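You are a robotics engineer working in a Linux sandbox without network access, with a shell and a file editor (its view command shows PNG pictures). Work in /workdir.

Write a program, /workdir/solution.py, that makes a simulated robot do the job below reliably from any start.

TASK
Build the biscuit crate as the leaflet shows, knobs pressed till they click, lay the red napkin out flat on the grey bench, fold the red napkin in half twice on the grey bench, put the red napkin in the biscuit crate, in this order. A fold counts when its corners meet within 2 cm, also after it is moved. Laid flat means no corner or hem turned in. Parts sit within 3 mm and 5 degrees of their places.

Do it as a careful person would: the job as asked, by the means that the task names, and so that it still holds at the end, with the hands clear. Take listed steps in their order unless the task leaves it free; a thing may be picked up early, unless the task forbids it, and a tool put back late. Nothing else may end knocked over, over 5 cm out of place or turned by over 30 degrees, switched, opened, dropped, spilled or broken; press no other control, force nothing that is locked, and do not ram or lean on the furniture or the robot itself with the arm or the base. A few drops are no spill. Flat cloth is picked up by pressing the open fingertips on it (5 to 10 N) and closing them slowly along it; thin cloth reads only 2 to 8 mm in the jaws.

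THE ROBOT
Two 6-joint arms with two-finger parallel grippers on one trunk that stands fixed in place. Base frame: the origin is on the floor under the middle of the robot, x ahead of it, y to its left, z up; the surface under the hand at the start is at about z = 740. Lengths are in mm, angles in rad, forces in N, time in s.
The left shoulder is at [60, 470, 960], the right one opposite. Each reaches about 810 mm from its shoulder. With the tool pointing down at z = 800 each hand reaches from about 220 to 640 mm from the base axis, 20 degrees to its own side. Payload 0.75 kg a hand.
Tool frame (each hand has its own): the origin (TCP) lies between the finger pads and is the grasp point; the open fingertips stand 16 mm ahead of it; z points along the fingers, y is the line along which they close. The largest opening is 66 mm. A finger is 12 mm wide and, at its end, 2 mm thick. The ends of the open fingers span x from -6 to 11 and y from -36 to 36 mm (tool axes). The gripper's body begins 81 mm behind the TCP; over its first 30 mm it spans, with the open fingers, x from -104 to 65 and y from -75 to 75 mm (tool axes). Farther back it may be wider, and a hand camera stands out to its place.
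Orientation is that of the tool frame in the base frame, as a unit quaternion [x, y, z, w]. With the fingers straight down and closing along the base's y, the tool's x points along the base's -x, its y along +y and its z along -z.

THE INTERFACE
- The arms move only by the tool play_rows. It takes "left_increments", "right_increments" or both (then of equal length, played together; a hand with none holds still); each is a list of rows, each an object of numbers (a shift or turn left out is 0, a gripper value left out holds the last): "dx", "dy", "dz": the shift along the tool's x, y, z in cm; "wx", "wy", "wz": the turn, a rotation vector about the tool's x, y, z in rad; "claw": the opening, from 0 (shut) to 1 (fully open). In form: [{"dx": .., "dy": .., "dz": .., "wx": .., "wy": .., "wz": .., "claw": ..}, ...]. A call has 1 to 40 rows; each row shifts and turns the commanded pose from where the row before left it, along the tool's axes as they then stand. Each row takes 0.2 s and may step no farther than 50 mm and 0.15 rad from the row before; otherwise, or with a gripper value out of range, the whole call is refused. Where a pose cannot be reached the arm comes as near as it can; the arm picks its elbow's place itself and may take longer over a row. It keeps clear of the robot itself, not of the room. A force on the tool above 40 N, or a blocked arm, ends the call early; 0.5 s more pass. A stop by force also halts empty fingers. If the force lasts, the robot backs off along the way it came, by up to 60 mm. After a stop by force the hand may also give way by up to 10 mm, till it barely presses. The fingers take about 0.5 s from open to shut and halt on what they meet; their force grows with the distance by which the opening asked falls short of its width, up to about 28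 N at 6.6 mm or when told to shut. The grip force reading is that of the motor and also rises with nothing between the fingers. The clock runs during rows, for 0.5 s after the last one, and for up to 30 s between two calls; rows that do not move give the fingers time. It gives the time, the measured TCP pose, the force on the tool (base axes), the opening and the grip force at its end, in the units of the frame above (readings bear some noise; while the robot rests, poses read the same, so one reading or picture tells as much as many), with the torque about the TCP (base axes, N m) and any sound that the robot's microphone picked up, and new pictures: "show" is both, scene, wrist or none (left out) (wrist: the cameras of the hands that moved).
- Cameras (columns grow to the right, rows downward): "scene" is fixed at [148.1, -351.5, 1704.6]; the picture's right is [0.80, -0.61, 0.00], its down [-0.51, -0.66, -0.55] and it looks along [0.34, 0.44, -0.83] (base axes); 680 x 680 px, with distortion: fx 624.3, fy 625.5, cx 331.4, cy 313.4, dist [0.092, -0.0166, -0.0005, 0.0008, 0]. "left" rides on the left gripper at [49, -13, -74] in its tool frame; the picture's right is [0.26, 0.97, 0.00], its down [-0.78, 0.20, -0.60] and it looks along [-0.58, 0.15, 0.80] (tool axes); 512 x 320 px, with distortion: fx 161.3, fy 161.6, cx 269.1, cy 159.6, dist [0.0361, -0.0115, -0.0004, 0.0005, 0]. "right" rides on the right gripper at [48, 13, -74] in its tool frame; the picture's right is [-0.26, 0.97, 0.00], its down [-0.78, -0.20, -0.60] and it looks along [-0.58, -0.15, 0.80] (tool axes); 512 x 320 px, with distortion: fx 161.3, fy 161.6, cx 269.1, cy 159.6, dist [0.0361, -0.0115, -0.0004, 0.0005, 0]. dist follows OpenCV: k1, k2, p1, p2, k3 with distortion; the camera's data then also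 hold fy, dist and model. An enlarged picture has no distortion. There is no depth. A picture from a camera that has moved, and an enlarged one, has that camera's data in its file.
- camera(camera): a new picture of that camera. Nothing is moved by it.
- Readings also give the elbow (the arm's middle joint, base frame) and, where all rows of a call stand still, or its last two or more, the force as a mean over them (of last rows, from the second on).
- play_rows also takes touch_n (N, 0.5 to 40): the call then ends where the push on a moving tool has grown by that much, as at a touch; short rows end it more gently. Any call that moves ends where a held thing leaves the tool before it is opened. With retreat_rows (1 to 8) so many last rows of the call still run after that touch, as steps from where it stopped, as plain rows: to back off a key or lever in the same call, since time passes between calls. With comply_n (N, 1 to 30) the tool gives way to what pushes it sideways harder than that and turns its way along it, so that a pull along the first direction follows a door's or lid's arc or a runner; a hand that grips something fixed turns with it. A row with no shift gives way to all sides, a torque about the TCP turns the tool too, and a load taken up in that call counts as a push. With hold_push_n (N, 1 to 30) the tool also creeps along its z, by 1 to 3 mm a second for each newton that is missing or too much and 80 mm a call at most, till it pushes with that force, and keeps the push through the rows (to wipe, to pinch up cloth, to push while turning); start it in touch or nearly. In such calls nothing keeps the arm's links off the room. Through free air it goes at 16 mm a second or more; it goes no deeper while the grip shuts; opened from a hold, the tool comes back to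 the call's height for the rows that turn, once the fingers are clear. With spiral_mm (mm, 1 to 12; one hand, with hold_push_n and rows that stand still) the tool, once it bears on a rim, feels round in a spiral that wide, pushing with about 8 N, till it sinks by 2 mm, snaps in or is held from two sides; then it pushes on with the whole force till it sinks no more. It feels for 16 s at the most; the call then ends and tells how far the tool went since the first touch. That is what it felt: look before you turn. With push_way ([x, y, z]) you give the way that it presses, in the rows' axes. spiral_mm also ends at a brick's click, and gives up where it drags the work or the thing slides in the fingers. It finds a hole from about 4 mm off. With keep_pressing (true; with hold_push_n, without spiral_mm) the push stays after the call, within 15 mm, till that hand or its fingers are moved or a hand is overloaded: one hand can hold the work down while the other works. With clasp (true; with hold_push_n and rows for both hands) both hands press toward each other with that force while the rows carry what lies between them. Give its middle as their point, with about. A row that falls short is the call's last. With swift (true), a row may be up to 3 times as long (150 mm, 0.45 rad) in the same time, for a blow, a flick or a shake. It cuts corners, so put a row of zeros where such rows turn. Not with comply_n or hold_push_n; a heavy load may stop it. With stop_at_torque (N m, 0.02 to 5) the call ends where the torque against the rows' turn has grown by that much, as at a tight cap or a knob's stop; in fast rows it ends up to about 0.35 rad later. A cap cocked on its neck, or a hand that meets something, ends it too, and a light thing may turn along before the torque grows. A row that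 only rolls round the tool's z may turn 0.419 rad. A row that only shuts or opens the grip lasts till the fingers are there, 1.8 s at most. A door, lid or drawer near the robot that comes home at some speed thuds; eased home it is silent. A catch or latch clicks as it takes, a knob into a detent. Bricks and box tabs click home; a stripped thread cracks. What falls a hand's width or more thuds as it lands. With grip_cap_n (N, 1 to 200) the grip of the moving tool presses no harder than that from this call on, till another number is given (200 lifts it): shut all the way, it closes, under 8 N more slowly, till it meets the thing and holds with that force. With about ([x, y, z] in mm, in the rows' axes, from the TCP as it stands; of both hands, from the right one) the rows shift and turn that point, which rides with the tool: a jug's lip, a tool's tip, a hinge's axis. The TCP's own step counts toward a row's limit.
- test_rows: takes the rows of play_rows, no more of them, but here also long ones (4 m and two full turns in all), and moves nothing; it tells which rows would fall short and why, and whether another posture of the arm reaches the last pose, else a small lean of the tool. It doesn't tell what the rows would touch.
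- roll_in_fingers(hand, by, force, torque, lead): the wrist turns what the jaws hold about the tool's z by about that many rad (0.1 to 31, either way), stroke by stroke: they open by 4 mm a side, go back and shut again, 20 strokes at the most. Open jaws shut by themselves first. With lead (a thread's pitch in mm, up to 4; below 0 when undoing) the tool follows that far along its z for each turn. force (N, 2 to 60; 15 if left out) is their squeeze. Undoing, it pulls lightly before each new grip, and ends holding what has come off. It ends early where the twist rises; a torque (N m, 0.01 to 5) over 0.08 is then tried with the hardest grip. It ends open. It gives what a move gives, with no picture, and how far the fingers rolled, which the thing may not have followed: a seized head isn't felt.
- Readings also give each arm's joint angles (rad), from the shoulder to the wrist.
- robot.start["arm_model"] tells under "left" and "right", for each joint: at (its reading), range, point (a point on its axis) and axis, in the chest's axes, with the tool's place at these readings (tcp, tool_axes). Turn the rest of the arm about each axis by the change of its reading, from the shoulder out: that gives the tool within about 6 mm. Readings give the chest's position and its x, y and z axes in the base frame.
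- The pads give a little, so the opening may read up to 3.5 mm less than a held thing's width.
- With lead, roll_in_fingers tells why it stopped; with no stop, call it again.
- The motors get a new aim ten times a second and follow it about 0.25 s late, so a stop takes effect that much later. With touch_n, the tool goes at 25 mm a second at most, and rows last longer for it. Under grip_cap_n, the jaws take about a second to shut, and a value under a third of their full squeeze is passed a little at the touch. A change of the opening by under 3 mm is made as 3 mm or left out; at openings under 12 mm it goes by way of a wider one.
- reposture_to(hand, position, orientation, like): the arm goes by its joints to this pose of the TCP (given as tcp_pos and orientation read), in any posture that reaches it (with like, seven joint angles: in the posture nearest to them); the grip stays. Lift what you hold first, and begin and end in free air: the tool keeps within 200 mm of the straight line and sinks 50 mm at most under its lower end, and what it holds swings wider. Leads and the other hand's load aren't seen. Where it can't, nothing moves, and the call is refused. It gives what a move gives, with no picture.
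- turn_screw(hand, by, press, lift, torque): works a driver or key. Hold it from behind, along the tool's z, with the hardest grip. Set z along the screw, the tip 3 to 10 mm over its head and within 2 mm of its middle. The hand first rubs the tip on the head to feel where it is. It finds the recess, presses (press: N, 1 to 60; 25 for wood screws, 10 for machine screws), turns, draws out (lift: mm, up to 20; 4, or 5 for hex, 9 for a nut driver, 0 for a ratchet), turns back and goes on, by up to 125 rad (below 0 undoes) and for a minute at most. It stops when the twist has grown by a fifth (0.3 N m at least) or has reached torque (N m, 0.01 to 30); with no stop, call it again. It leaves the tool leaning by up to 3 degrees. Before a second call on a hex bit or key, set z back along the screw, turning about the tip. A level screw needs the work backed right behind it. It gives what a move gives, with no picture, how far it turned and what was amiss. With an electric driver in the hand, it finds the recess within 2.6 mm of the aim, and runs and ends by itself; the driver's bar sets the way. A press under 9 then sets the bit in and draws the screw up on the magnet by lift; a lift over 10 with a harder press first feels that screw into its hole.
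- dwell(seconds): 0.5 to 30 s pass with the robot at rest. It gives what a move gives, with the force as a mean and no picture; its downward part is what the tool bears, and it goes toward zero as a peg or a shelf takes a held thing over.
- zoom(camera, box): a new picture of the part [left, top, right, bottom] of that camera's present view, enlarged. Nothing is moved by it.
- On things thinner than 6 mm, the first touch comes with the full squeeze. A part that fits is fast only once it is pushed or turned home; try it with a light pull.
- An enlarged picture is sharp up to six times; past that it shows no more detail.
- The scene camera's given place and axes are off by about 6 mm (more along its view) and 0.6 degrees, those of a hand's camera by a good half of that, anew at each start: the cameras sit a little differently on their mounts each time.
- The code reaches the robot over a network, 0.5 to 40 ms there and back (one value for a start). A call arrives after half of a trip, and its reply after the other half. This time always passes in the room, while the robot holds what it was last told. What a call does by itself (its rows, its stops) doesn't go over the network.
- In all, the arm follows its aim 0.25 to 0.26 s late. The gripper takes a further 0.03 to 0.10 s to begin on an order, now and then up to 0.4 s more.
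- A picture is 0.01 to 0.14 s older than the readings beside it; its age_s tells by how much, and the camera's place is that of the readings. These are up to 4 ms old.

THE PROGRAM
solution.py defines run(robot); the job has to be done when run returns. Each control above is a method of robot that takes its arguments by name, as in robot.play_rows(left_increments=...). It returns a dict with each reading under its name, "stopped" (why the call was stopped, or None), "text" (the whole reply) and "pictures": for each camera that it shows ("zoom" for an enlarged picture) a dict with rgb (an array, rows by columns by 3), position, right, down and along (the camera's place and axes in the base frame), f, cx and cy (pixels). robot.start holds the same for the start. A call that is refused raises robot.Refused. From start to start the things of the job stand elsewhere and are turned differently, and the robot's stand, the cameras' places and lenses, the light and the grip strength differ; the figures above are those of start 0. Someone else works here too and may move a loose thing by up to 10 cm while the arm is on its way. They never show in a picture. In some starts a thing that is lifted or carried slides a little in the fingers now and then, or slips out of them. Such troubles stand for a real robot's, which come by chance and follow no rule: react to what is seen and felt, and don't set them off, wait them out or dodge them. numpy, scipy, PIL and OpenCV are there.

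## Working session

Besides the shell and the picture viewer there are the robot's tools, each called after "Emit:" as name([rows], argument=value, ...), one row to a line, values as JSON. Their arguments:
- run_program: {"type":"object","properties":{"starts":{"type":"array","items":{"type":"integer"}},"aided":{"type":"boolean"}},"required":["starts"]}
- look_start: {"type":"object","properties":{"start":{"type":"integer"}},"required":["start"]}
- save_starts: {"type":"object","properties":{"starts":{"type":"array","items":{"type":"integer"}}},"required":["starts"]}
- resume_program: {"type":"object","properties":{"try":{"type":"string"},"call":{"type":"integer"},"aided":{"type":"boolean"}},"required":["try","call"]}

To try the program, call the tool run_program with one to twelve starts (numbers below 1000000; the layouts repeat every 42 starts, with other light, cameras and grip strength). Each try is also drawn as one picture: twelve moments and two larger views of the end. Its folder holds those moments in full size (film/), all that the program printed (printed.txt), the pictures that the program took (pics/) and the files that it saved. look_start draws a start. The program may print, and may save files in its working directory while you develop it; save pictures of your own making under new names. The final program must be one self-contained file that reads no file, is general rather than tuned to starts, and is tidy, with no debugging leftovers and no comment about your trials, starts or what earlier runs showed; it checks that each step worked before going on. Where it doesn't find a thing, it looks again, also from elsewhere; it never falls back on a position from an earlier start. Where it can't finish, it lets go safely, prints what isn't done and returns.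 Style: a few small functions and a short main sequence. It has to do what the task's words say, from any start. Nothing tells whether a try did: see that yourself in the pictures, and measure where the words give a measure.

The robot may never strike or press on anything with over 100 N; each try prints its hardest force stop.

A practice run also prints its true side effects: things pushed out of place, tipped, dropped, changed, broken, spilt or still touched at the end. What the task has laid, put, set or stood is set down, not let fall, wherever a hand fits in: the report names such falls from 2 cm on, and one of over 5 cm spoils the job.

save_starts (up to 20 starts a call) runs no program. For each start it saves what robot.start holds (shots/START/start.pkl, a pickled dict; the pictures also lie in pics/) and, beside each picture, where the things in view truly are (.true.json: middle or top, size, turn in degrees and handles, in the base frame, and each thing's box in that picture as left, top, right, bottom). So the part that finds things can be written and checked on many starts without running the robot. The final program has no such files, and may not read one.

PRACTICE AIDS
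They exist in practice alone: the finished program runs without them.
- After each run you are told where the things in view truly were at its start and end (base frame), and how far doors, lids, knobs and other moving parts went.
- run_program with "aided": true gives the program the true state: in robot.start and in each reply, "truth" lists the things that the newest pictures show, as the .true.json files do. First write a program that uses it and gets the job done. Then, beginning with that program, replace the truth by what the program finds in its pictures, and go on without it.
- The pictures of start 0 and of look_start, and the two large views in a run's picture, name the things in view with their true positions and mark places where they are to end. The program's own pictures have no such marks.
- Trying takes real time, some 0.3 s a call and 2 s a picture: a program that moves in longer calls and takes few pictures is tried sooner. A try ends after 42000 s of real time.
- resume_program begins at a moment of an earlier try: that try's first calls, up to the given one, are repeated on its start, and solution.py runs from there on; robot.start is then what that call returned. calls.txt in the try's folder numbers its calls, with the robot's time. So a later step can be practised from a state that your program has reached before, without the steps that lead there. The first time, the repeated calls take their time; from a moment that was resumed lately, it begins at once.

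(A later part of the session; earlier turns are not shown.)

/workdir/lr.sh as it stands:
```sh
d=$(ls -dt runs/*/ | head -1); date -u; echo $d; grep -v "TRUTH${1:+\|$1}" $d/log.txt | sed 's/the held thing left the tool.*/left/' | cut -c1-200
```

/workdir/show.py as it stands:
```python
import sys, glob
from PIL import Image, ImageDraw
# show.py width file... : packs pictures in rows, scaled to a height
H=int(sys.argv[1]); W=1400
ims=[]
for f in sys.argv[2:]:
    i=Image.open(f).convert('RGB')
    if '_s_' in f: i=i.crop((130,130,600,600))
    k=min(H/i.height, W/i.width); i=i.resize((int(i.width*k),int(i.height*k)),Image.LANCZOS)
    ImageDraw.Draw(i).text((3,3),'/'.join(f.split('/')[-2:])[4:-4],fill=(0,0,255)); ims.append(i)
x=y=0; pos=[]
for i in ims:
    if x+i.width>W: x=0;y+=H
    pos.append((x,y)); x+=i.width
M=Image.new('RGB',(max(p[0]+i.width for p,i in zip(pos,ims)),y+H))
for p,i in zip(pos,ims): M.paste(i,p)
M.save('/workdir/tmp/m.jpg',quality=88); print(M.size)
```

Emit:
resume_program(try="101_start13", call=743, aided=true)

```text
start 13: the program ran to its end; ended at 1031 s after 41 calls; force stops 0; side effects: none; picture: runs/111_start13/film.png
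truly, at the start (base frame, mm): crate base middle [464.0, 87.0, 779.0], turned -101.0 degrees; green fir side middle [499.0, 437.0, 773.0], turned 0.0 degrees; red star side middle [499.0, 402.0, 773.0], turned 0.0 degrees; cream arched side middle [499.0, 367.0, 784.0], turned 0.0 degrees; green fir side middle [500.0, 332.0, 773.0], turned 0.0 degrees; handle rail middle [499.0, 518.0, 781.0], turned 0.0 degrees; handle rail middle [499.0, 475.0, 781.0], turned 0.0 degrees; red corner knob middle [296.0, 506.0, 751.0], turned -63.0 degrees; red corner knob middle [282.0, 429.0, 751.0], turned -5.0 degrees; red corner knob middle [377.0, 285.0, 751.0], turned -68.0 degrees; red corner knob middle [286.0, 331.0, 751.0], turned 159.0 degrees; red napkin middle [483.0, -229.0, 757.0], its own corners [[441.0, -255.0, 740.0], [388.0, -229.0, 757.0], [434.0, -199.0, 771.0], [572.0, -304.0, 741.0]], 25% lying open; grey bench top [645.0, 30.0, 740.0], turned 90.0 degrees; biscuit crate top [464.0, 87.0, 749.0], turned -101.0 degrees; crate parts board middle [474.0, 422.0, 750.0], turned -90.0 degrees
truly, at the end (base frame, mm): crate base middle [370.0, -406.0, 779.0], turned -93.0 degrees; green fir side middle [364.0, -521.0, 775.0], turned 177.0 degrees; red star side middle [255.0, -401.0, 775.0], turned -93.0 degrees; cream arched side middle [485.0, -410.0, 786.0], turned 87.0 degrees; green fir side middle [375.0, -291.0, 775.0], turned -3.0 degrees; handle rail middle [364.0, -521.0, 821.0], turned 177.0 degrees; handle rail middle [375.0, -291.0, 822.0], turned -3.0 degrees; red corner knob middle [249.0, -515.0, 823.0], turned 47.0 degrees; red corner knob middle [490.0, -296.0, 823.0], turned 63.0 degrees; red corner knob middle [479.0, -526.0, 823.0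], turned -50.0 degrees; red corner knob middle [260.0, -286.0, 823.0], turned 121.0 degrees; red napkin middle [529.0, 14.0, 745.0], its own corners [[611.0, -68.0, 742.0], [615.0, -72.0, 742.0], [478.0, 21.0, 747.0], [610.0, -65.0, 741.0]], 25% lying open; grey bench top [645.0, 30.0, 740.0], turned 90.0 degrees; crate parts board middle [474.0, 422.0, 750.0], turned -90.0 degrees
FAILED the napkin is not neatly folded
```

```bash
cd /workdir; ./lr.sh; d=$(ls -dt runs/*/ | head -1); python3 show.py 300 $d/p*.jpg $d/v*.jpg
```

```text
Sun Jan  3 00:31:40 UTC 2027
runs/111_start13/
   0 #0 PARAMS {'from': '101_start13/once725.pkl', 'call': 743, 'do': 'd_f2.py', 'oracle': 24, 'way': 'B'}
 980 #748    NAP laid2 [[619, -71, 742], [290, -78, 754], [283, -84, 741], [617, -69, 741]] 0.50 757.00
 980 #748       gaps laid2 [329, 336, 3, 16, 327, 334]
 980 #748 NEAT 2 [ 5.5  7.4 11.2 15.2] squares 33 regular 32 [ 4.6  4.8  5.1  5.1  5.9 11.9]
 980 #748   plan left 1.00 [284.7  66.8 743.5  -0.3  -0.   92.5] -1
 980 #748   plan right 0.59 [292.9 -49.9 743.5   0.3   0.  -87.5] 1
 987 #753   edges (array([276.7,  66.4, 741. ]), 2.4877251724959724) (array([284.9, -50.3, 741. ]), 2.4877251724959724) [276.2  66.4 741. ] [286.4 -50.2 741. ]
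 987 #753   plan left 1.00 [284.2  66.7 743.5  -0.3  -0.   92.5] -1
 987 #753   plan right 0.59 [294.4 -49.8 743.5   0.3   0.  -87.5] 1
1001 #760   straddle [0.9 1.7 0.1 2.4] [ 2.   1.7 -0.1  2.2]
1004 #761    STOP play_rows stopped in row 8 (right hand): left
1009 #763    STOP play_rows stopped in row 1 (left hand): left
1009 #763    jaws stopped 2.30 [2.6, 1.7]
1010 #764   clamp [(2.6, 2.6), (2.0, 2.2)]
1012 #765    STOP play_rows stopped in row 4 (left hand): left
1013 #766   SCOOPED 30.00 [2.6, 2.0] [2.0, 2.0] [1.1, 1.4]
1013 #767     up l p [290.4  73.4 779.6] err [-0.  -1.9 -0.6] [-0.2  0.4 -0. ] F [ 2.9 -5.1 -5.7] w 2.00
1013 #768     up r p [301.2 -58.6 777.4] err [-0.1 -0.8 -3.9] [-0.5  0.3 -0.1] F [-0.6 -1.2 -7.6] w 2.00
1013 #769    NAP scooped [[601, -71, 742], [299, -85, 782], [272, -81, 741], [600, -68, 741]] 0.48 782.00
1013 #769       gaps scooped [305, 329, 3, 49, 304, 328]
1018 #771    NAP apex [[601, -71, 742], [454, -84, 865], [358, 34, 741], [600, -68, 741]] 0.33 865.00
1018 #771       gaps apex [192, 265, 3, 196, 192, 263]
1018 #772     apex l p [451.5  83.5 864.5] err [-2.1  0.1 -5.7] [ 0.5  0.1 -0.5] F [-9.9  8.4  0.4] w 2.00
1018 #773     apex r p [456.  -52.2 865.2] err [-2.1 -0.2 -5. ] [-0.5  0.3  0.2] F [-11.8  -9.6  -0.3] w 2.00
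1023 #775    NAP down [[605, -72, 742], [584, -80, 762], [455, 13, 750], [604, -69, 741]] 0.25 773.00
1023 #775       gaps down [30, 173, 3, 159, 31, 170]
1023 #776     down l p [580.8  92.9 766.7] err [-3.5  0.9 -5.7] [ 0.4  0.4 -0.3] F [-11.7   6.1   4. ] w 2.00
1023 #777     down r p [585.5 -50.2 765.3] err [-3.  -0.8 -6.5] [-0.2  0.6  0.4] F [-15.2  -8.3   3.8] w 2.00
1026 #780    NAP out [[611, -68, 742], [615, -72, 742], [478, 21, 747], [610, -65, 741]] 0.25 774.00
1026 #780       gaps out [6, 160, 3, 166, 9, 158]
1026 #780 CHECKPOINT twice
1031 #784    NAP laid4 [[611, -68, 742], [615, -72, 742], [478, 21, 747], [610, -65, 741]] 0.25 774.00
1031 #784       gaps laid4 [6, 160, 3, 166, 9, 158]
1031 #784 NEAT 4 [ 1.5  4.6  7.5 11.5] squares 16 regular 12 [ 5.3  5.5 10.5 10.6 10.9 18.3]
1031 #784 FAILED the napkin is not neatly folded
(1260, 1200)
```

View /workdir/tmp/m.jpg

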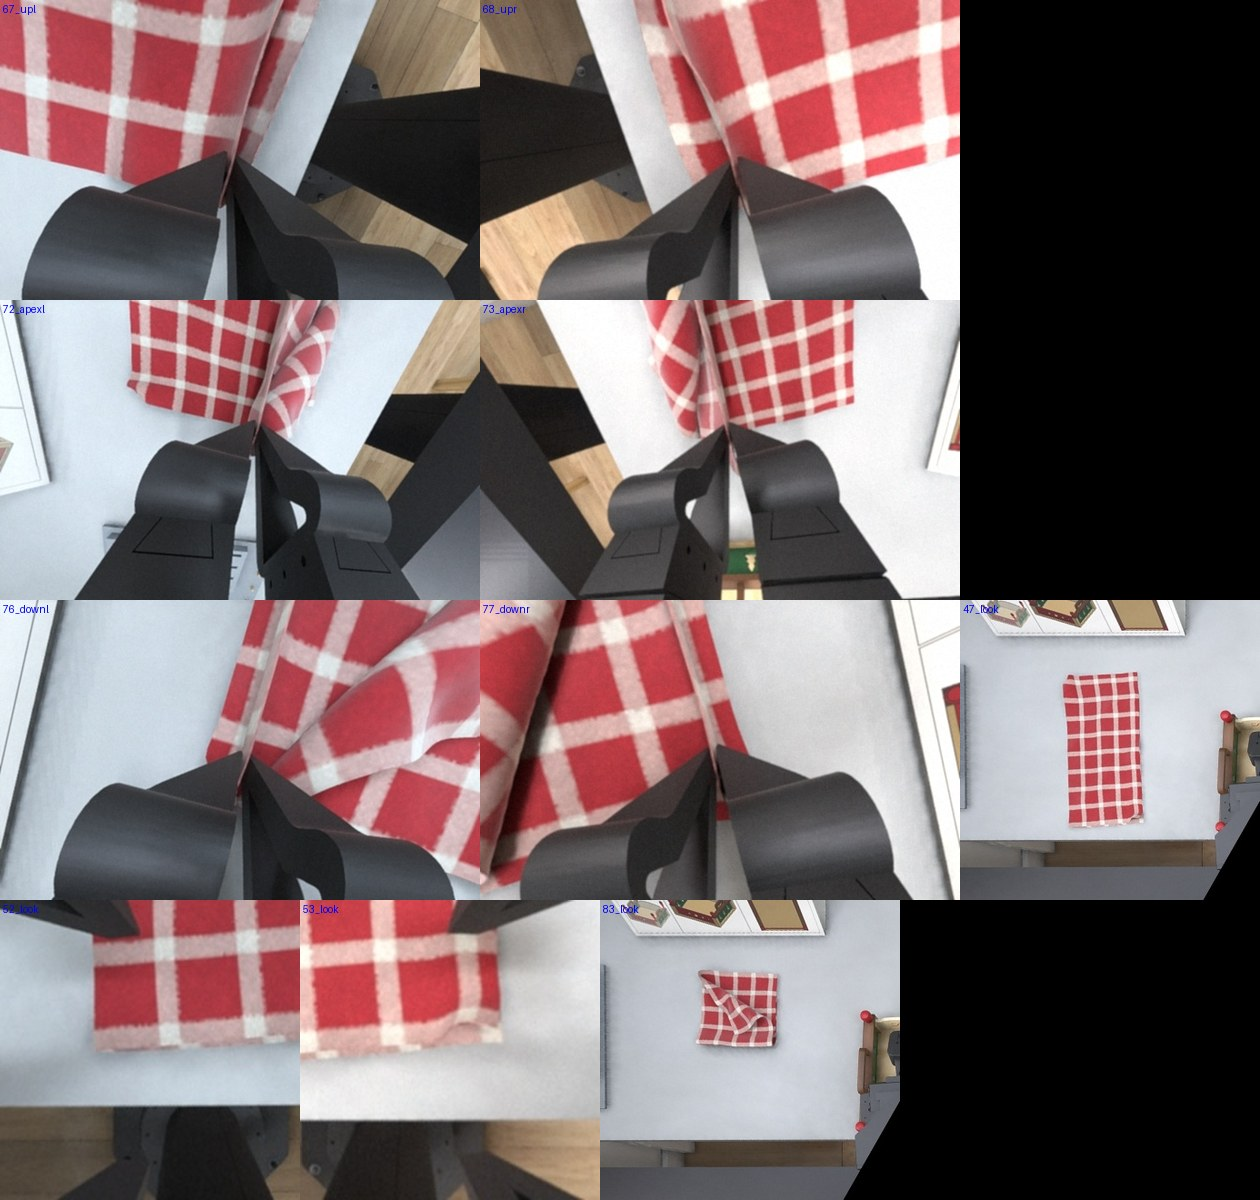

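```bash
cd /workdir && ls && wc -l lib/*.py && cat lib/m_hold.py lib/o_fold.py
```

```text
exp
exp0.py
fake.py
last.sh
lastn.sh
lg.sh
lib
lib_v1
lib_v10
lib_v11
lib_v12
lib_v13
lib_v2
lib_v3
lib_v4
lib_v5
lib_v6
lib_v7
lib_v8
lib_v9
lk.py
load.py
lr.sh
mk.sh
mock.py
montage.py
pics
runs
shots
show.py
solution.py
start0
strip.py
sub.py
t1.py
t10.py
t11.py
t12.py
t13.py
t14.py
t15.py
t16.py
t17.py
t18.py
t19.py
t2.py
t20.py
t21.py
t22.py
t23.py
t24.py
t25.py
t26.py
t27.py
t28.py
t29.py
t3.py
t30.py
t31.py
t32.py
t33.py
t4.py
t5.py
t6.py
t7.py
t8.py
t9.py
tmp
    81 lib/a_geom.py
    38 lib/base0.py
    84 lib/c_eye.py
    65 lib/d_shape.py
   117 lib/dev.py
   178 lib/e_fit.py
    35 lib/f_parts.py
   278 lib/g_arm.py
   104 lib/h_cell.py
    30 lib/i_find.py
   266 lib/j_crate.py
   318 lib/k_knobs.py
   187 lib/l_napkin.py
   293 lib/m_hold.py
   207 lib/n_flat.py
   176 lib/o_fold.py
    81 lib/p_main.py
  2538 total


# ---------------------------------------------------------------- holding the napkin
# A stance is a tool pose as six numbers that can be blended: the place of the fingertips,
# the hand's lean (a level rotation vector) and its turn about the upright (degrees).

TIPS = frame([3.75, 0, TIP])             # the middle of the fingers' ends, in the tool's frame
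HOVER = BENCH + 115
BRINK = 256.0                            # fingertips are set down beyond this, clear of the bench's edge
LEANS = np.arange(-0.72, 0.73, 0.08)
DEPTH = 30.0                             # how much of a single hem a hand takes
GRIPS = {1: 2.0, 2: 2.3, 4: 3.0}         # the opening that holds so many layers without creasing them


def side_of(arm):
    return 1 if arm.side == "left" else -1


def tipped(toward, angle):
    """The lean that takes the hand's body toward a level direction."""
    return angle * np.cross(Z, toward)[:2]


def posed(stance):
    return frame(stance[:3], rotation([*stance[3:5], 0]) @ pointing_down(stance[5])) @ inv(TIPS)


def within_roll(arm, point, yaw, limit=180):
    """The turn about the upright as the wrist has to reach it, with the hand at a point."""
    waist = heading(point - arm.shoulder)
    return waist + np.clip(wrap(yaw - waist), -limit, limit)


def stance_of(arm):
    axes, point = arm.goal[:3, :3], (arm.goal @ TIPS)[:3, 3]
    lean = unit(np.cross(-Z, axes[:, 2])) * np.arccos(np.clip(-axes[2, 2], -1, 1))
    return np.r_[point, lean[:2], within_roll(arm, point, heading(-rotation(-lean) @ axes[:, 0]))]


def moved(stance, by):
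    return stance + np.r_[by, 0, 0, 0]


def eased(arm, stance):
    """The stance with the hand leaning back toward its shoulder as far as the arm needs."""
    def effort(tilt):
        q = arm.posture(posed(stance + tilt * back))
        return np.inf if q is None else strain(q) + 3 * tilt ** 2
    back = np.r_[0, 0, 0, np.cross(level(heading(stance[:3] - arm.shoulder)), Z)]
    return stance + min(np.arange(0, 1.4, 0.06), key=effort) * back


def holding(arm, point, inward, lean=(0, 0)):
    """A stance with the fingertips at a point and the inner finger toward a heading."""
    return eased(arm, np.r_[point, lean, within_roll(arm, np.array(point), inward - 90 * arm.inner, 160)])


def at_height(arm, height):
    now = stance_of(arm)
    return eased(arm, moved(now, (BENCH + height - now[2]) * Z))


def unblocked(arms):
    """After a stop: cloth that shifts in the fingers is no reason to break off, but anything else is."""
    arm = next(iter(arms))
    if "left the tool" not in arm.stopped:
        raise Failed("a hand has met something")
    return arm


def glide(routes, step=14.0, rest=1, width=None, **options):
    """Takes one or both hands through their stances, in step with each other."""
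    paths = {arm: [stance_of(arm)] for arm in routes}
    for stops in zip(*routes.values()):
        changes = [np.abs(stop - path[-1]) for stop, path in zip(stops, paths.values())]
        count = 1 + int(max(max(np.linalg.norm(d[:3]) / step, np.hypot(*d[3:5]) / 0.08, d[5] / 6) for d in changes))
        for stop, path in zip(stops, paths.values()):
            path += list(np.linspace(path[-1], stop, count + 1)[1:])
    paths = {arm: [posed(s) for s in path[1:] + path[-1:] * rest] for arm, path in paths.items()}
    while not play(paths, width, **options):
        arm = unblocked(paths)
        done = np.argmin([np.linalg.norm(gap(arm.pose, T)[:3]) for T in paths[arm]])
        paths = {arm: path[done:] for arm, path in paths.items()}


def bear(arms, force):
    """Has the fingertips, which rest on something, press on it with this force."""
    aims = {}
    for arm in arms:
        start, arm.goal = arm.aim, shifted(arm.goal, (arm.pose[2, 3] - arm.goal[2, 3]) * Z)
        arm.aims([arm.goal], False)
        step = gap(start, arm.leaning(-force * Z))
        aims[arm] = [nudged(start, k * step) for k in (0, 0.25, 0.5, 0.75, 1, 1)]
    send({arm: [arm.goal] for arm in arms}, aims)


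def come_near(stances, width):
    glide({arm: [moved(stance, 12 * Z)] for arm, stance in stances.items()}, width=width)
    for arm in stances:
        arm.settle()


def touch(stances):
    """Sets the fingertips down afresh, wherever they stand."""
    glide({arm: [moved(stance_of(arm), max(stance[2] + 7 - stance_of(arm)[2], 0) * Z), moved(stance, 7 * Z), moved(stance, -5 * Z)]
           for arm, stance in stances.items()}, 3, 2)


def lift_off(arms, height, **options):
    for arm in arms:
        arm.trim = np.zeros(6)
    glide({arm: [moved(stance_of(arm), k ** 1.6 * height * Z) for k in np.linspace(0.2, 1, 6)] for arm in arms}, rest=0, **options)


def back_off(arms, height=100):
    glide({arm: [at_height(arm, max(height, stance_of(arm)[2] - BENCH))] for arm in arms}, 20, 0)


def footing(cell, arm, spot, inward, opening, inners=(1, -1), leans=LEANS, floor=0.0):
    """The easiest way to set both fingertips on the bench round a spot, in line with a heading:
    its cost, the stance, and which finger is ahead."""
    hand, ways = hand_points(opening), [(np.inf, None, 0)]
    for inner, lean in itertools.product(inners, leans if spot[0] - abs(level(inward)[0]) * opening / 2 > BRINK else ()):
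        stance = np.r_[spot[:2], BENCH + floor + 2 + 5 * abs(lean), lean * level(inward)[:2], within_roll(arm, spot, inward - 90 * inner)]
        cost = 4 * lean ** 2 + column(arm, posed(stance), HOVER)[0]
        clear = all(between_hands(shifted(posed(stance), up * Z), cell.other(arm).goal) > 8 for up in (0, 55, 115))
        if cost < ways[-1][0] and clear and cell.room_over(apply(posed(stance), hand[hand[:, 2] < -5])) > 8:
            ways.append((cost, stance, inner))
    return ways[-1]


def tilted(arm, stance, slope):
    """The stance with the inner fingertip raised and the outer one lowered."""
    return stance + np.r_[0, 0, 0, tipped(-arm.inner * level(stance[5] + 90), slope), 0]


def tip_height(arm, finger):
    """How high the inner (1) or the outer (-1) fingertip is."""
    return apply(arm.pose @ TIPS, finger * arm.inner * (arm.width / 2 + 1) * Y)[2]


def straddle(stances, opening, layers):
    """Presses the outer fingertip of each hand on the bench and the inner one on the cloth, having felt how high each is.
    Gives how much higher the inner one is set."""
    come_near(stances, opening)
    touch({arm: tilted(arm, stance, (3 + 0.7 * layers) / opening) for arm, stance in stances.items()})
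    bench = {arm: tip_height(arm, -1) for arm in stances}
    stances = {arm: moved(stance, (bench[arm] - BENCH) * Z) for arm, stance in stances.items()}
    touch({arm: tilted(arm, stance, (0.7 * layers - 2.5) / opening) for arm, stance in stances.items()})
    rises = {arm: np.clip(tip_height(arm, 1) - bench[arm] + 0.7, 0, 7) for arm in stances}
    touch({arm: tilted(arm, stance, rises[arm] / opening) for arm, stance in stances.items()})
    bear(stances, 6)
    log('  straddle', *[np.array([bench[a] - BENCH, rises[a] - 0.7, tip_height(a, -1) - bench[a], tip_height(a, 1) - bench[a]]) for a in stances])
    return rises


def set_jaws(arms, width, only=None):
    """Works the fingers, or only those of some hands, while the hands stay as they are.
    Cloth that shifts in the fingers may stop this and end the hands' push, which is then given again."""
    goals, aims = {arm: [arm.goal] for arm in arms}, {arm: arm.aim for arm in arms}
    hold = lambda rows, jaws: send(goals, {arm: [arm.aim] + [aims[arm]] * rows for arm in arms}, width, jaws, grip_cap_n=200)
    jaws = list(only or arms)
    for _ in range(3):
        if not jaws or hold(1, jaws):
            return
        log('   jaws stopped', width, [arm.width for arm in arms])
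        hold(2, [])
        jaws = [arm for arm in jaws if abs(arm.width - max(width, 2)) > 3]


def gather(rises, opening):
    """Nearly shuts each hand with both fingertips kept down, while it drifts toward the inner one."""
    starts = {arm: (tilted(arm, stance_of(arm), -rise / opening), arm.trim) for arm, rise in rises.items()}
    pose = lambda arm, w: posed(moved(tilted(arm, starts[arm][0], rises[arm] / max(w, 0.55 * opening)),
                                      (opening - w) / 4 * arm.inner * level(starts[arm][0][5] + 90)))
    for _ in range(3):
        widths = np.r_[np.arange(max(arm.width for arm in rises) - 4, 16, -4), 14]
        for arm in rises:
            arm.trim = starts[arm][1]
        if play({arm: [pose(arm, w) for w in widths] for arm in rises}, widths, False, grip_cap_n=200) or "force" in arm.stopped:
            return


def clamp(arms, width):
    """Shuts the hands on the cloth. A fold that stands across the jaws is let loose once, so that it tips over."""
    set_jaws(arms, width)
    log('  clamp', [(arm.width, arm.squeeze) for arm in arms])
    for arm in arms:
        if arm.width > max(width, 2) + 4:
            log('  JAM', arm.side, arm.width)
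            set_jaws(arms, min(arm.width + 5, OPENING), [arm])
            set_jaws(arms, width, [arm])


def nip(stances, opening, layers):
    """Presses the open fingertips on the cloth and shuts them slowly, so that a ridge rises between them."""
    come_near(stances, opening)
    touch(stances)
    bear(stances, 6 if layers < 4 else P.get('press', 15))
    [rep(arm, '  pressed') for arm in stances] #D
    for width in np.arange(opening - 4, 12, -4):
        set_jaws(stances, width)
    gaps(next(iter(stances)).robot, 'gathered')
    clamp(stances, GRIPS[layers] if layers < 4 else P.get('shut', 0))
    w = [arm.width for arm in stances] #D
    lift_off(stances, 30, grip_cap_n=2 + 3 * layers)
    log('  PINCHED', w, [arm.width for arm in stances], [arm.squeeze for arm in stances])


def scoop(cell, hems, depth=DEPTH, layers=1, inners=None, leans=None):
    """Takes the napkin by a place on its edge for each hand (given with the heading into the cloth): one finger pins it,
    the other slides in over the bench and pushes the edge up against the first. False if an edge is not there."""
    opening = min(depth + 16, OPENING)

    def plan(arm, point, inners):
        inward = hems[arm][1]
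        spot = point + (depth + 1 - opening / 2) * level(inward)
        cost, stance, arm.inner = footing(cell, arm, spot, inward, opening, inners, leans[arm] if leans else LEANS)
        log('  plan', arm.side, cost, stance, arm.inner)
        return stance

    stances = {arm: plan(arm, hems[arm][0], [inners[arm]] if inners else (1, -1)) for arm in hems}
    if any(stance is None for stance in stances.values()):
        return False
    for arm, stance in stances.items():
        swing_over(arm, posed(stance), HOVER)
    glide({arm: [moved(stance, 55 * Z)] for arm, stance in stances.items()}, 20, 2, OPENING)
    edges = {arm: look_with(cell, arm, hem[0], 60).edge(*hem) for arm, hem in hems.items()}
    log('  edges', *hems.values(), *edges.values())
    stances = {arm: None if edge is None else plan(arm, edge, [arm.inner]) for arm, edge in edges.items()}
    if any(stance is None for stance in stances.values()):
        back_off(hems)
        return False
    gather(straddle(stances, opening, layers), opening)
    clamp(hems, GRIPS[layers])
    w = [arm.width for arm in hems] #D
    lift_off(hems, 24, grip_cap_n=2 + 3 * layers)
    log('  SCOOPED', depth, w, [arm.width for arm in hems], [arm.squeeze for arm in hems])
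    peek(hems, 'up')
    return True


def pluck(cell, arm, spot, floor=0.0):
    """Pinches the napkin up from above. False if the hand cannot get there."""
    ways = (footing(cell, arm, spot, inward, 34, floor=floor) for inward in cell.chance.uniform(0, 180, 4))
    _, stance, arm.inner = min(ways, key=lambda way: way[0])
    if stance is None:
        return False
    swing_over(arm, posed(stance), HOVER + 10 * floor)
    nip({arm: stance}, 34, 1)
    return True


def got_hold(*arms):
    """Whether each of the hands feels cloth between its fingers. If not, they let go."""
    if all(arm.squeeze > 0.25 for arm in arms):
        return True
    let_go(*arms)
    return False


def let_go(*arms):
    """Opens the hands just over the bench, so that what they hold springs out flat."""
    if any(stance_of(arm)[2] > BENCH + 45 for arm in arms):
        glide({arm: [at_height(arm, 28)] for arm in arms}, 10)
    any(play({arm: [arm.goal] * 3 for arm in arms}, 60, grip_cap_n=200) for _ in range(2))
    back_off(arms)


def roll_out(arms, ahead, far, opening=50.0, clear=100):
    """Opens the hands low over the bench while the rear finger goes on toward a heading and tips the held hem over."""
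    shares, paths = np.array([0.1, 0.25, 0.45, 0.7, 1, 1]), {}
    widths = 5 + (opening - 5) * np.minimum(1.5 * shares, 1)
    for arm in arms:
        front = arm.goal[:3, 1] * (arm.goal[:3, 1] @ level(ahead)) * [1, 1, 0]
        paths[arm] = [posed(eased(arm, moved(stance_of(arm), k * (far * level(ahead) + 6 * Z) + w / 2 * front))) for k, w in zip(shares, widths)]
    while not play(paths, widths, grip_cap_n=200):
        unblocked(arms)
        paths, widths = {arm: path[-3:] for arm, path in paths.items()}, widths[-3:]
    back_off(arms, clear)


def slide(routes):
    """Sets the shut fingertips of one or both hands on the napkin, and draws it along through their stances."""
    for arm, route in routes.items():
        swing_over(arm, posed(route[0]), HOVER)
    firsts = {arm: route[0] for arm, route in routes.items()}
    come_near(firsts, 0)
    touch(firsts)
    bear(routes, 1.5)
    glide({arm: [moved(stance, (stance_of(arm)[2] - route[0][2]) * Z) for stance in route[1:]] for arm, route in routes.items()}, 7)
    lift_off(routes, 40)
    back_off(routes)


# ---------------------------------------------------------------- folding the napkin and putting it in

STRIP_AT = frame(MIDDLE + 15 * Y, turn(Z, -90))     # x points from the crease to the hems
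CRATE_ASIDE = frame([378, -402, BENCH], turn(Z, -3))


def neat(look, layers):
    """Whether the napkin lies as one rectangle of the size that so many layers make, with the squares of its top layer in their rows."""
    corners, places = look.box(), look.squares(0.42)
    excess = np.sort(np.linalg.norm(corners - np.roll(corners, 1, axis=0), axis=1)) - SIDE / np.array([2, 2, layers / 2, layers / 2])
    numbers, steps = grid_of(places)
    bends = places - numbers @ steps
    regular = len(np.unique(numbers[np.linalg.norm(bends - np.median(bends, axis=0), axis=1) < 9], axis=0))
    log('NEAT', layers, excess, 'squares', len(places), 'regular', regular, np.sort(np.linalg.norm(bends - np.median(bends, axis=0), axis=1))[-6:])
    if ORACLE[0] is not None: return ORACLE[0] #D
    return regular >= 64 / layers - 2 and np.all(excess > -12) and np.all(excess < [14, 16, 20, 26])


def laid_corners(cell, layers):
    """The corners of the napkin, which has to lie flat or neatly folded."""
    look = find_napkin(cell, (450, 0), 290)
    gaps(cell.robot, 'laid%d' % layers, layers)
    if not (neat(look, layers) if layers > 1 else lies_flat(look)):
        raise Failed("the napkin is not neatly folded")
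    return look.box()


def pinch_middle(cell, corners, layers):
    """Pinches up a ridge across the middle of the napkin, with a hand at each end of it."""
    ends, opening = np.array([corners[2:].mean(0), corners[:2].mean(0)]), P.get('opening', 44)
    across = unit(ends[0] - ends[1])
    ends = ends + P.get('dx', 0) * X #D
    inward, stances = heading(across) - 90, {}
    for arm, end in zip(cell.arms, ends):
        inner, leans = side_of(arm) * (3 - 2 * layers), -side_of(arm) * np.arange(0.2 * layers - 0.1, 0.65, 0.1)
        _, stances[arm], arm.inner = footing(cell, arm, end - P.get('inset', 20) * side_of(arm) * across, inward, opening, [inner], leans)
        if stances[arm] is None:
            raise Failed("the napkin is out of reach")
        swing_over(arm, posed(stances[arm]), HOVER)
    nip(stances, opening, 2 * layers)
    gaps(cell.robot, 'pinched')
    peek(stances, 'up')
    return got_hold(*stances)


def lay_double(cell, layers):
    """Lifts the ridge till both halves hang side by side, and draws them down on to the bench toward the robot."""
    starts = {arm: stance_of(arm) for arm in cell.arms}
    span = np.linalg.norm(np.subtract(*starts.values())[:2])
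    lean = lambda arm, k: tipped(side_of(arm) * Y, 0.2 * layers - 0.1) + tipped(-X, k * P.get('lean', 0.5 if layers == 1 else 0.12))
    route = lambda *stops: {arm: [holding(arm, [x, side_of(arm) * span / 2, BENCH + up], 0, lean(arm, k)) for x, up, k in stops] for arm in starts}
    glide({arm: [moved(start, 140 * Z)] for arm, start in starts.items()}, 12, 0)
    glide(route((560, 190, 0)), 14, 4)
    gaps(cell.robot, 'hung')
    glide(route((545, 150, 0), (490, 110, 0.3), (430, 55, 0.7), (385, 26, 1), (350, 17, 1)), 10, 2)
    gaps(cell.robot, 'down')
    peek(cell.arms, 'down')
    glide({arm: [moved(stance_of(arm), [-8, 0, 3])] for arm in cell.arms}, 3, 2, 24, grip_cap_n=200)
    glide({arm: [moved(stance_of(arm), [-22, 0, 18]), moved(stance_of(arm), [-22, 0, 90])] for arm in cell.arms}, 10)
    gaps(cell.robot, 'out')


def fold_over(cell, corners):
    """Takes the near end of the once folded napkin with both hands, and lays it on the far end. False if the hands get no hold."""
    inward, inset = heading(corners[1:3].mean(0) - corners.mean(0)), P.get('side', 26) * unit(corners[3] - corners[0])
    ends = {cell.left: corners[[3, 2]] - inset, cell.right: corners[:2] + inset}
    if not scoop(cell, {arm: (end[0], inward) for arm, end in ends.items()}, P.get('depth', DEPTH), 2, {arm: -side_of(arm) for arm in ends},
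                 {arm: -side_of(arm) * np.arange(0.3, 0.65, 0.1) for arm in ends}) or not got_hold(*ends):
        return False
    gaps(cell.robot, 'scooped')
    route = lambda *stops: {arm: [holding(arm, far + along * level(inward) + up * Z, inward, tipped(side_of(arm) * Y, 0.3)) for along, up in stops]
                            for arm, (_, far) in ends.items()}
    glide(route((-290, 50), (-235, 95), (-165, 115)), 10)
    gaps(cell.robot, 'apex')
    peek(ends, 'apex', 90)
    glide(route((-100, 80), (-50, 35), (-P.get('short', 30), 20)), 10, 2)
    gaps(cell.robot, 'down')
    peek(ends, 'down')
    roll_out(cell.arms, inward, 24, 32)
    gaps(cell.robot, 'out')
    return True


def turn_strip(cell, corners):
    """Turns the once folded napkin on the bench till one of its ends is toward the robot and its hems are on the right."""
    sides = corners - np.roll(corners, 1, axis=0)
    start = frame(corners.mean(0), turn(Z, wrap(heading(max(sides, key=np.linalg.norm)) + 135, 180) - 45))
    poses = [nudged(start, k * gap(start, STRIP_AT)) @ np.diag([1, 1 + 0.02 * k, 1, 1]) for k in np.linspace(0, 1, 10)]
    slide({arm: [eased(arm, np.r_[apply(T, spot)[:2], BENCH + 3, tipped(side_of(arm) * Y, 0.28), yaw + heading(T[:, 0])]) for T in poses]
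           for arm, spot, yaw in ((cell.left, (0, 110, 0), 90), (cell.right, (-30, -120, 0), 45))})


def fold(cell, layers):
    for _ in range(5):
        corners = laid_corners(cell, layers)
        if layers == 2 and not (in_place(corners) and np.linalg.norm(corners[3] - corners[0]) < 0.7 * SIDE):
            turn_strip(cell, corners)
        elif layers == 2 and not P.get('ridge'):
            if fold_over(cell, corners):
                return
        elif pinch_middle(cell, corners, layers):
            return lay_double(cell, layers)
    raise Failed("the napkin is not folded")


def take_folded(cell):
    """Takes the folded napkin by the place where its four corners meet, having drawn it to where the hand can stand upright there."""
    arm = cell.right
    for _ in range(5 * (P.get('way') == 'B')):
        corners = laid_corners(cell, 4)
        crease = corners[[0, 3]].mean(0)
        inward = heading(corners.mean(0) - crease)
        if scoop(cell, {arm: (crease, inward)}, 36, 4, {arm: -1}, {arm: [0]}):
            gaps(cell.robot, 'scooped')
            now = stance_of(arm)[:3]
            return glide({arm: [holding(arm, now + along * level(inward) + up * Z, inward) for along, up in ((20, 50), (80, 130), (90, 290))]}, 12)
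    for _ in range(5):
        corners = laid_corners(cell, 4)
        inward, by = heading(corners[3] - corners[1]), [490, -115, BENCH + 1] - corners[1]
        if np.linalg.norm(by) > 50:
            lead = max(corners, key=lambda corner: corner @ by)
            first = holding(arm, lead + 42 * unit(corners.mean(0) - lead) + 3 * Z, heading(lead - arm.shoulder) + 90 * arm.inner)
            slide({arm: [first, eased(arm, moved(first, by))]})
        elif scoop(cell, {arm: (corners[1], inward)}, 54, 4, {arm: 1}, {arm: [0]}):
            gaps(cell.robot, 'scooped')
            now = stance_of(arm)[:3]
            return glide({arm: [holding(arm, now + along * level(inward) + up * Z, inward) for along, up in ((25, 60), (110, 180), (120, 290))]}, 12)
    raise Failed("the folded napkin is not taken up")


def put_in(cell):
    """Lays the hanging napkin down from one corner of the crate toward the opposite one."""
    arm = cell.right

    def route(*stops):
        diagonal = cell.base.T @ frame(FLOOR * Z, turn(Z, 0 if P.get('way') == 'B' else 135))
        return {arm: [holding(arm, apply(diagonal, [along, 0, up]), heading(diagonal[:, 0])) for along, up in stops]}

    take_folded(cell)
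    gaps(cell.robot, 'hang')
    glide(route((70, 320)))
    watch_from(cell, 100)
    find_crate(cell)
    if P.get('way') == 'B':
        glide(route((80, 240), (92, 165)), 10, 3)
        glide(route((90, 135), (55, 112), (10, 78), (-30, 40), (-48, 15)), 8, 2)
    else:
        glide(route((70, 320), (100, 215)), 10, 3)
        glide(route((100, 190), (62, 140), (15, 88), (-26, 44), (-44, 13)), 8, 2)
    gaps(cell.robot, 'laid', cam='left')
    peek([arm], 'laid', 90)
    roll_out([arm], heading(cell.base.T[:, 0]) - (180 if P.get('way') == 'B' else 45), 20 if P.get('way') == 'B' else 28, 20 if P.get('way') == 'B' else 24, 180)
    look = look_in_crate(cell)
    gaps(cell.robot, 'in', 4, 'right')
    if not neat(look, 4):
        raise Failed("the napkin does not lie folded in the crate")


def look_in_crate(cell):
    return look_over(cell, cell.right, cell.base.T[:3, 3], 150, FLOOR + 3)


def take_out(cell):
    """Sees to it that the napkin is not in the crate."""
    for _ in range(6):
        back_off([cell.right], 180)
        look = look_in_crate(cell)
        inside = look.points[np.abs(apply(inv(cell.base.T), look.points)[:, :2]).max(1) < 110]
        if len(inside) * DOT ** 2 < 0.03 * SIDE ** 2:
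            return
        spot = 0.6 * cell.base.T[:3, 3] + 0.4 * cell.chance.choice(inside)
        if pluck(cell, cell.right, spot, FLOOR + 2) and got_hold(cell.right):
            trail(cell.right, (320, 150), (500, -150))
            let_go(cell.right)
```

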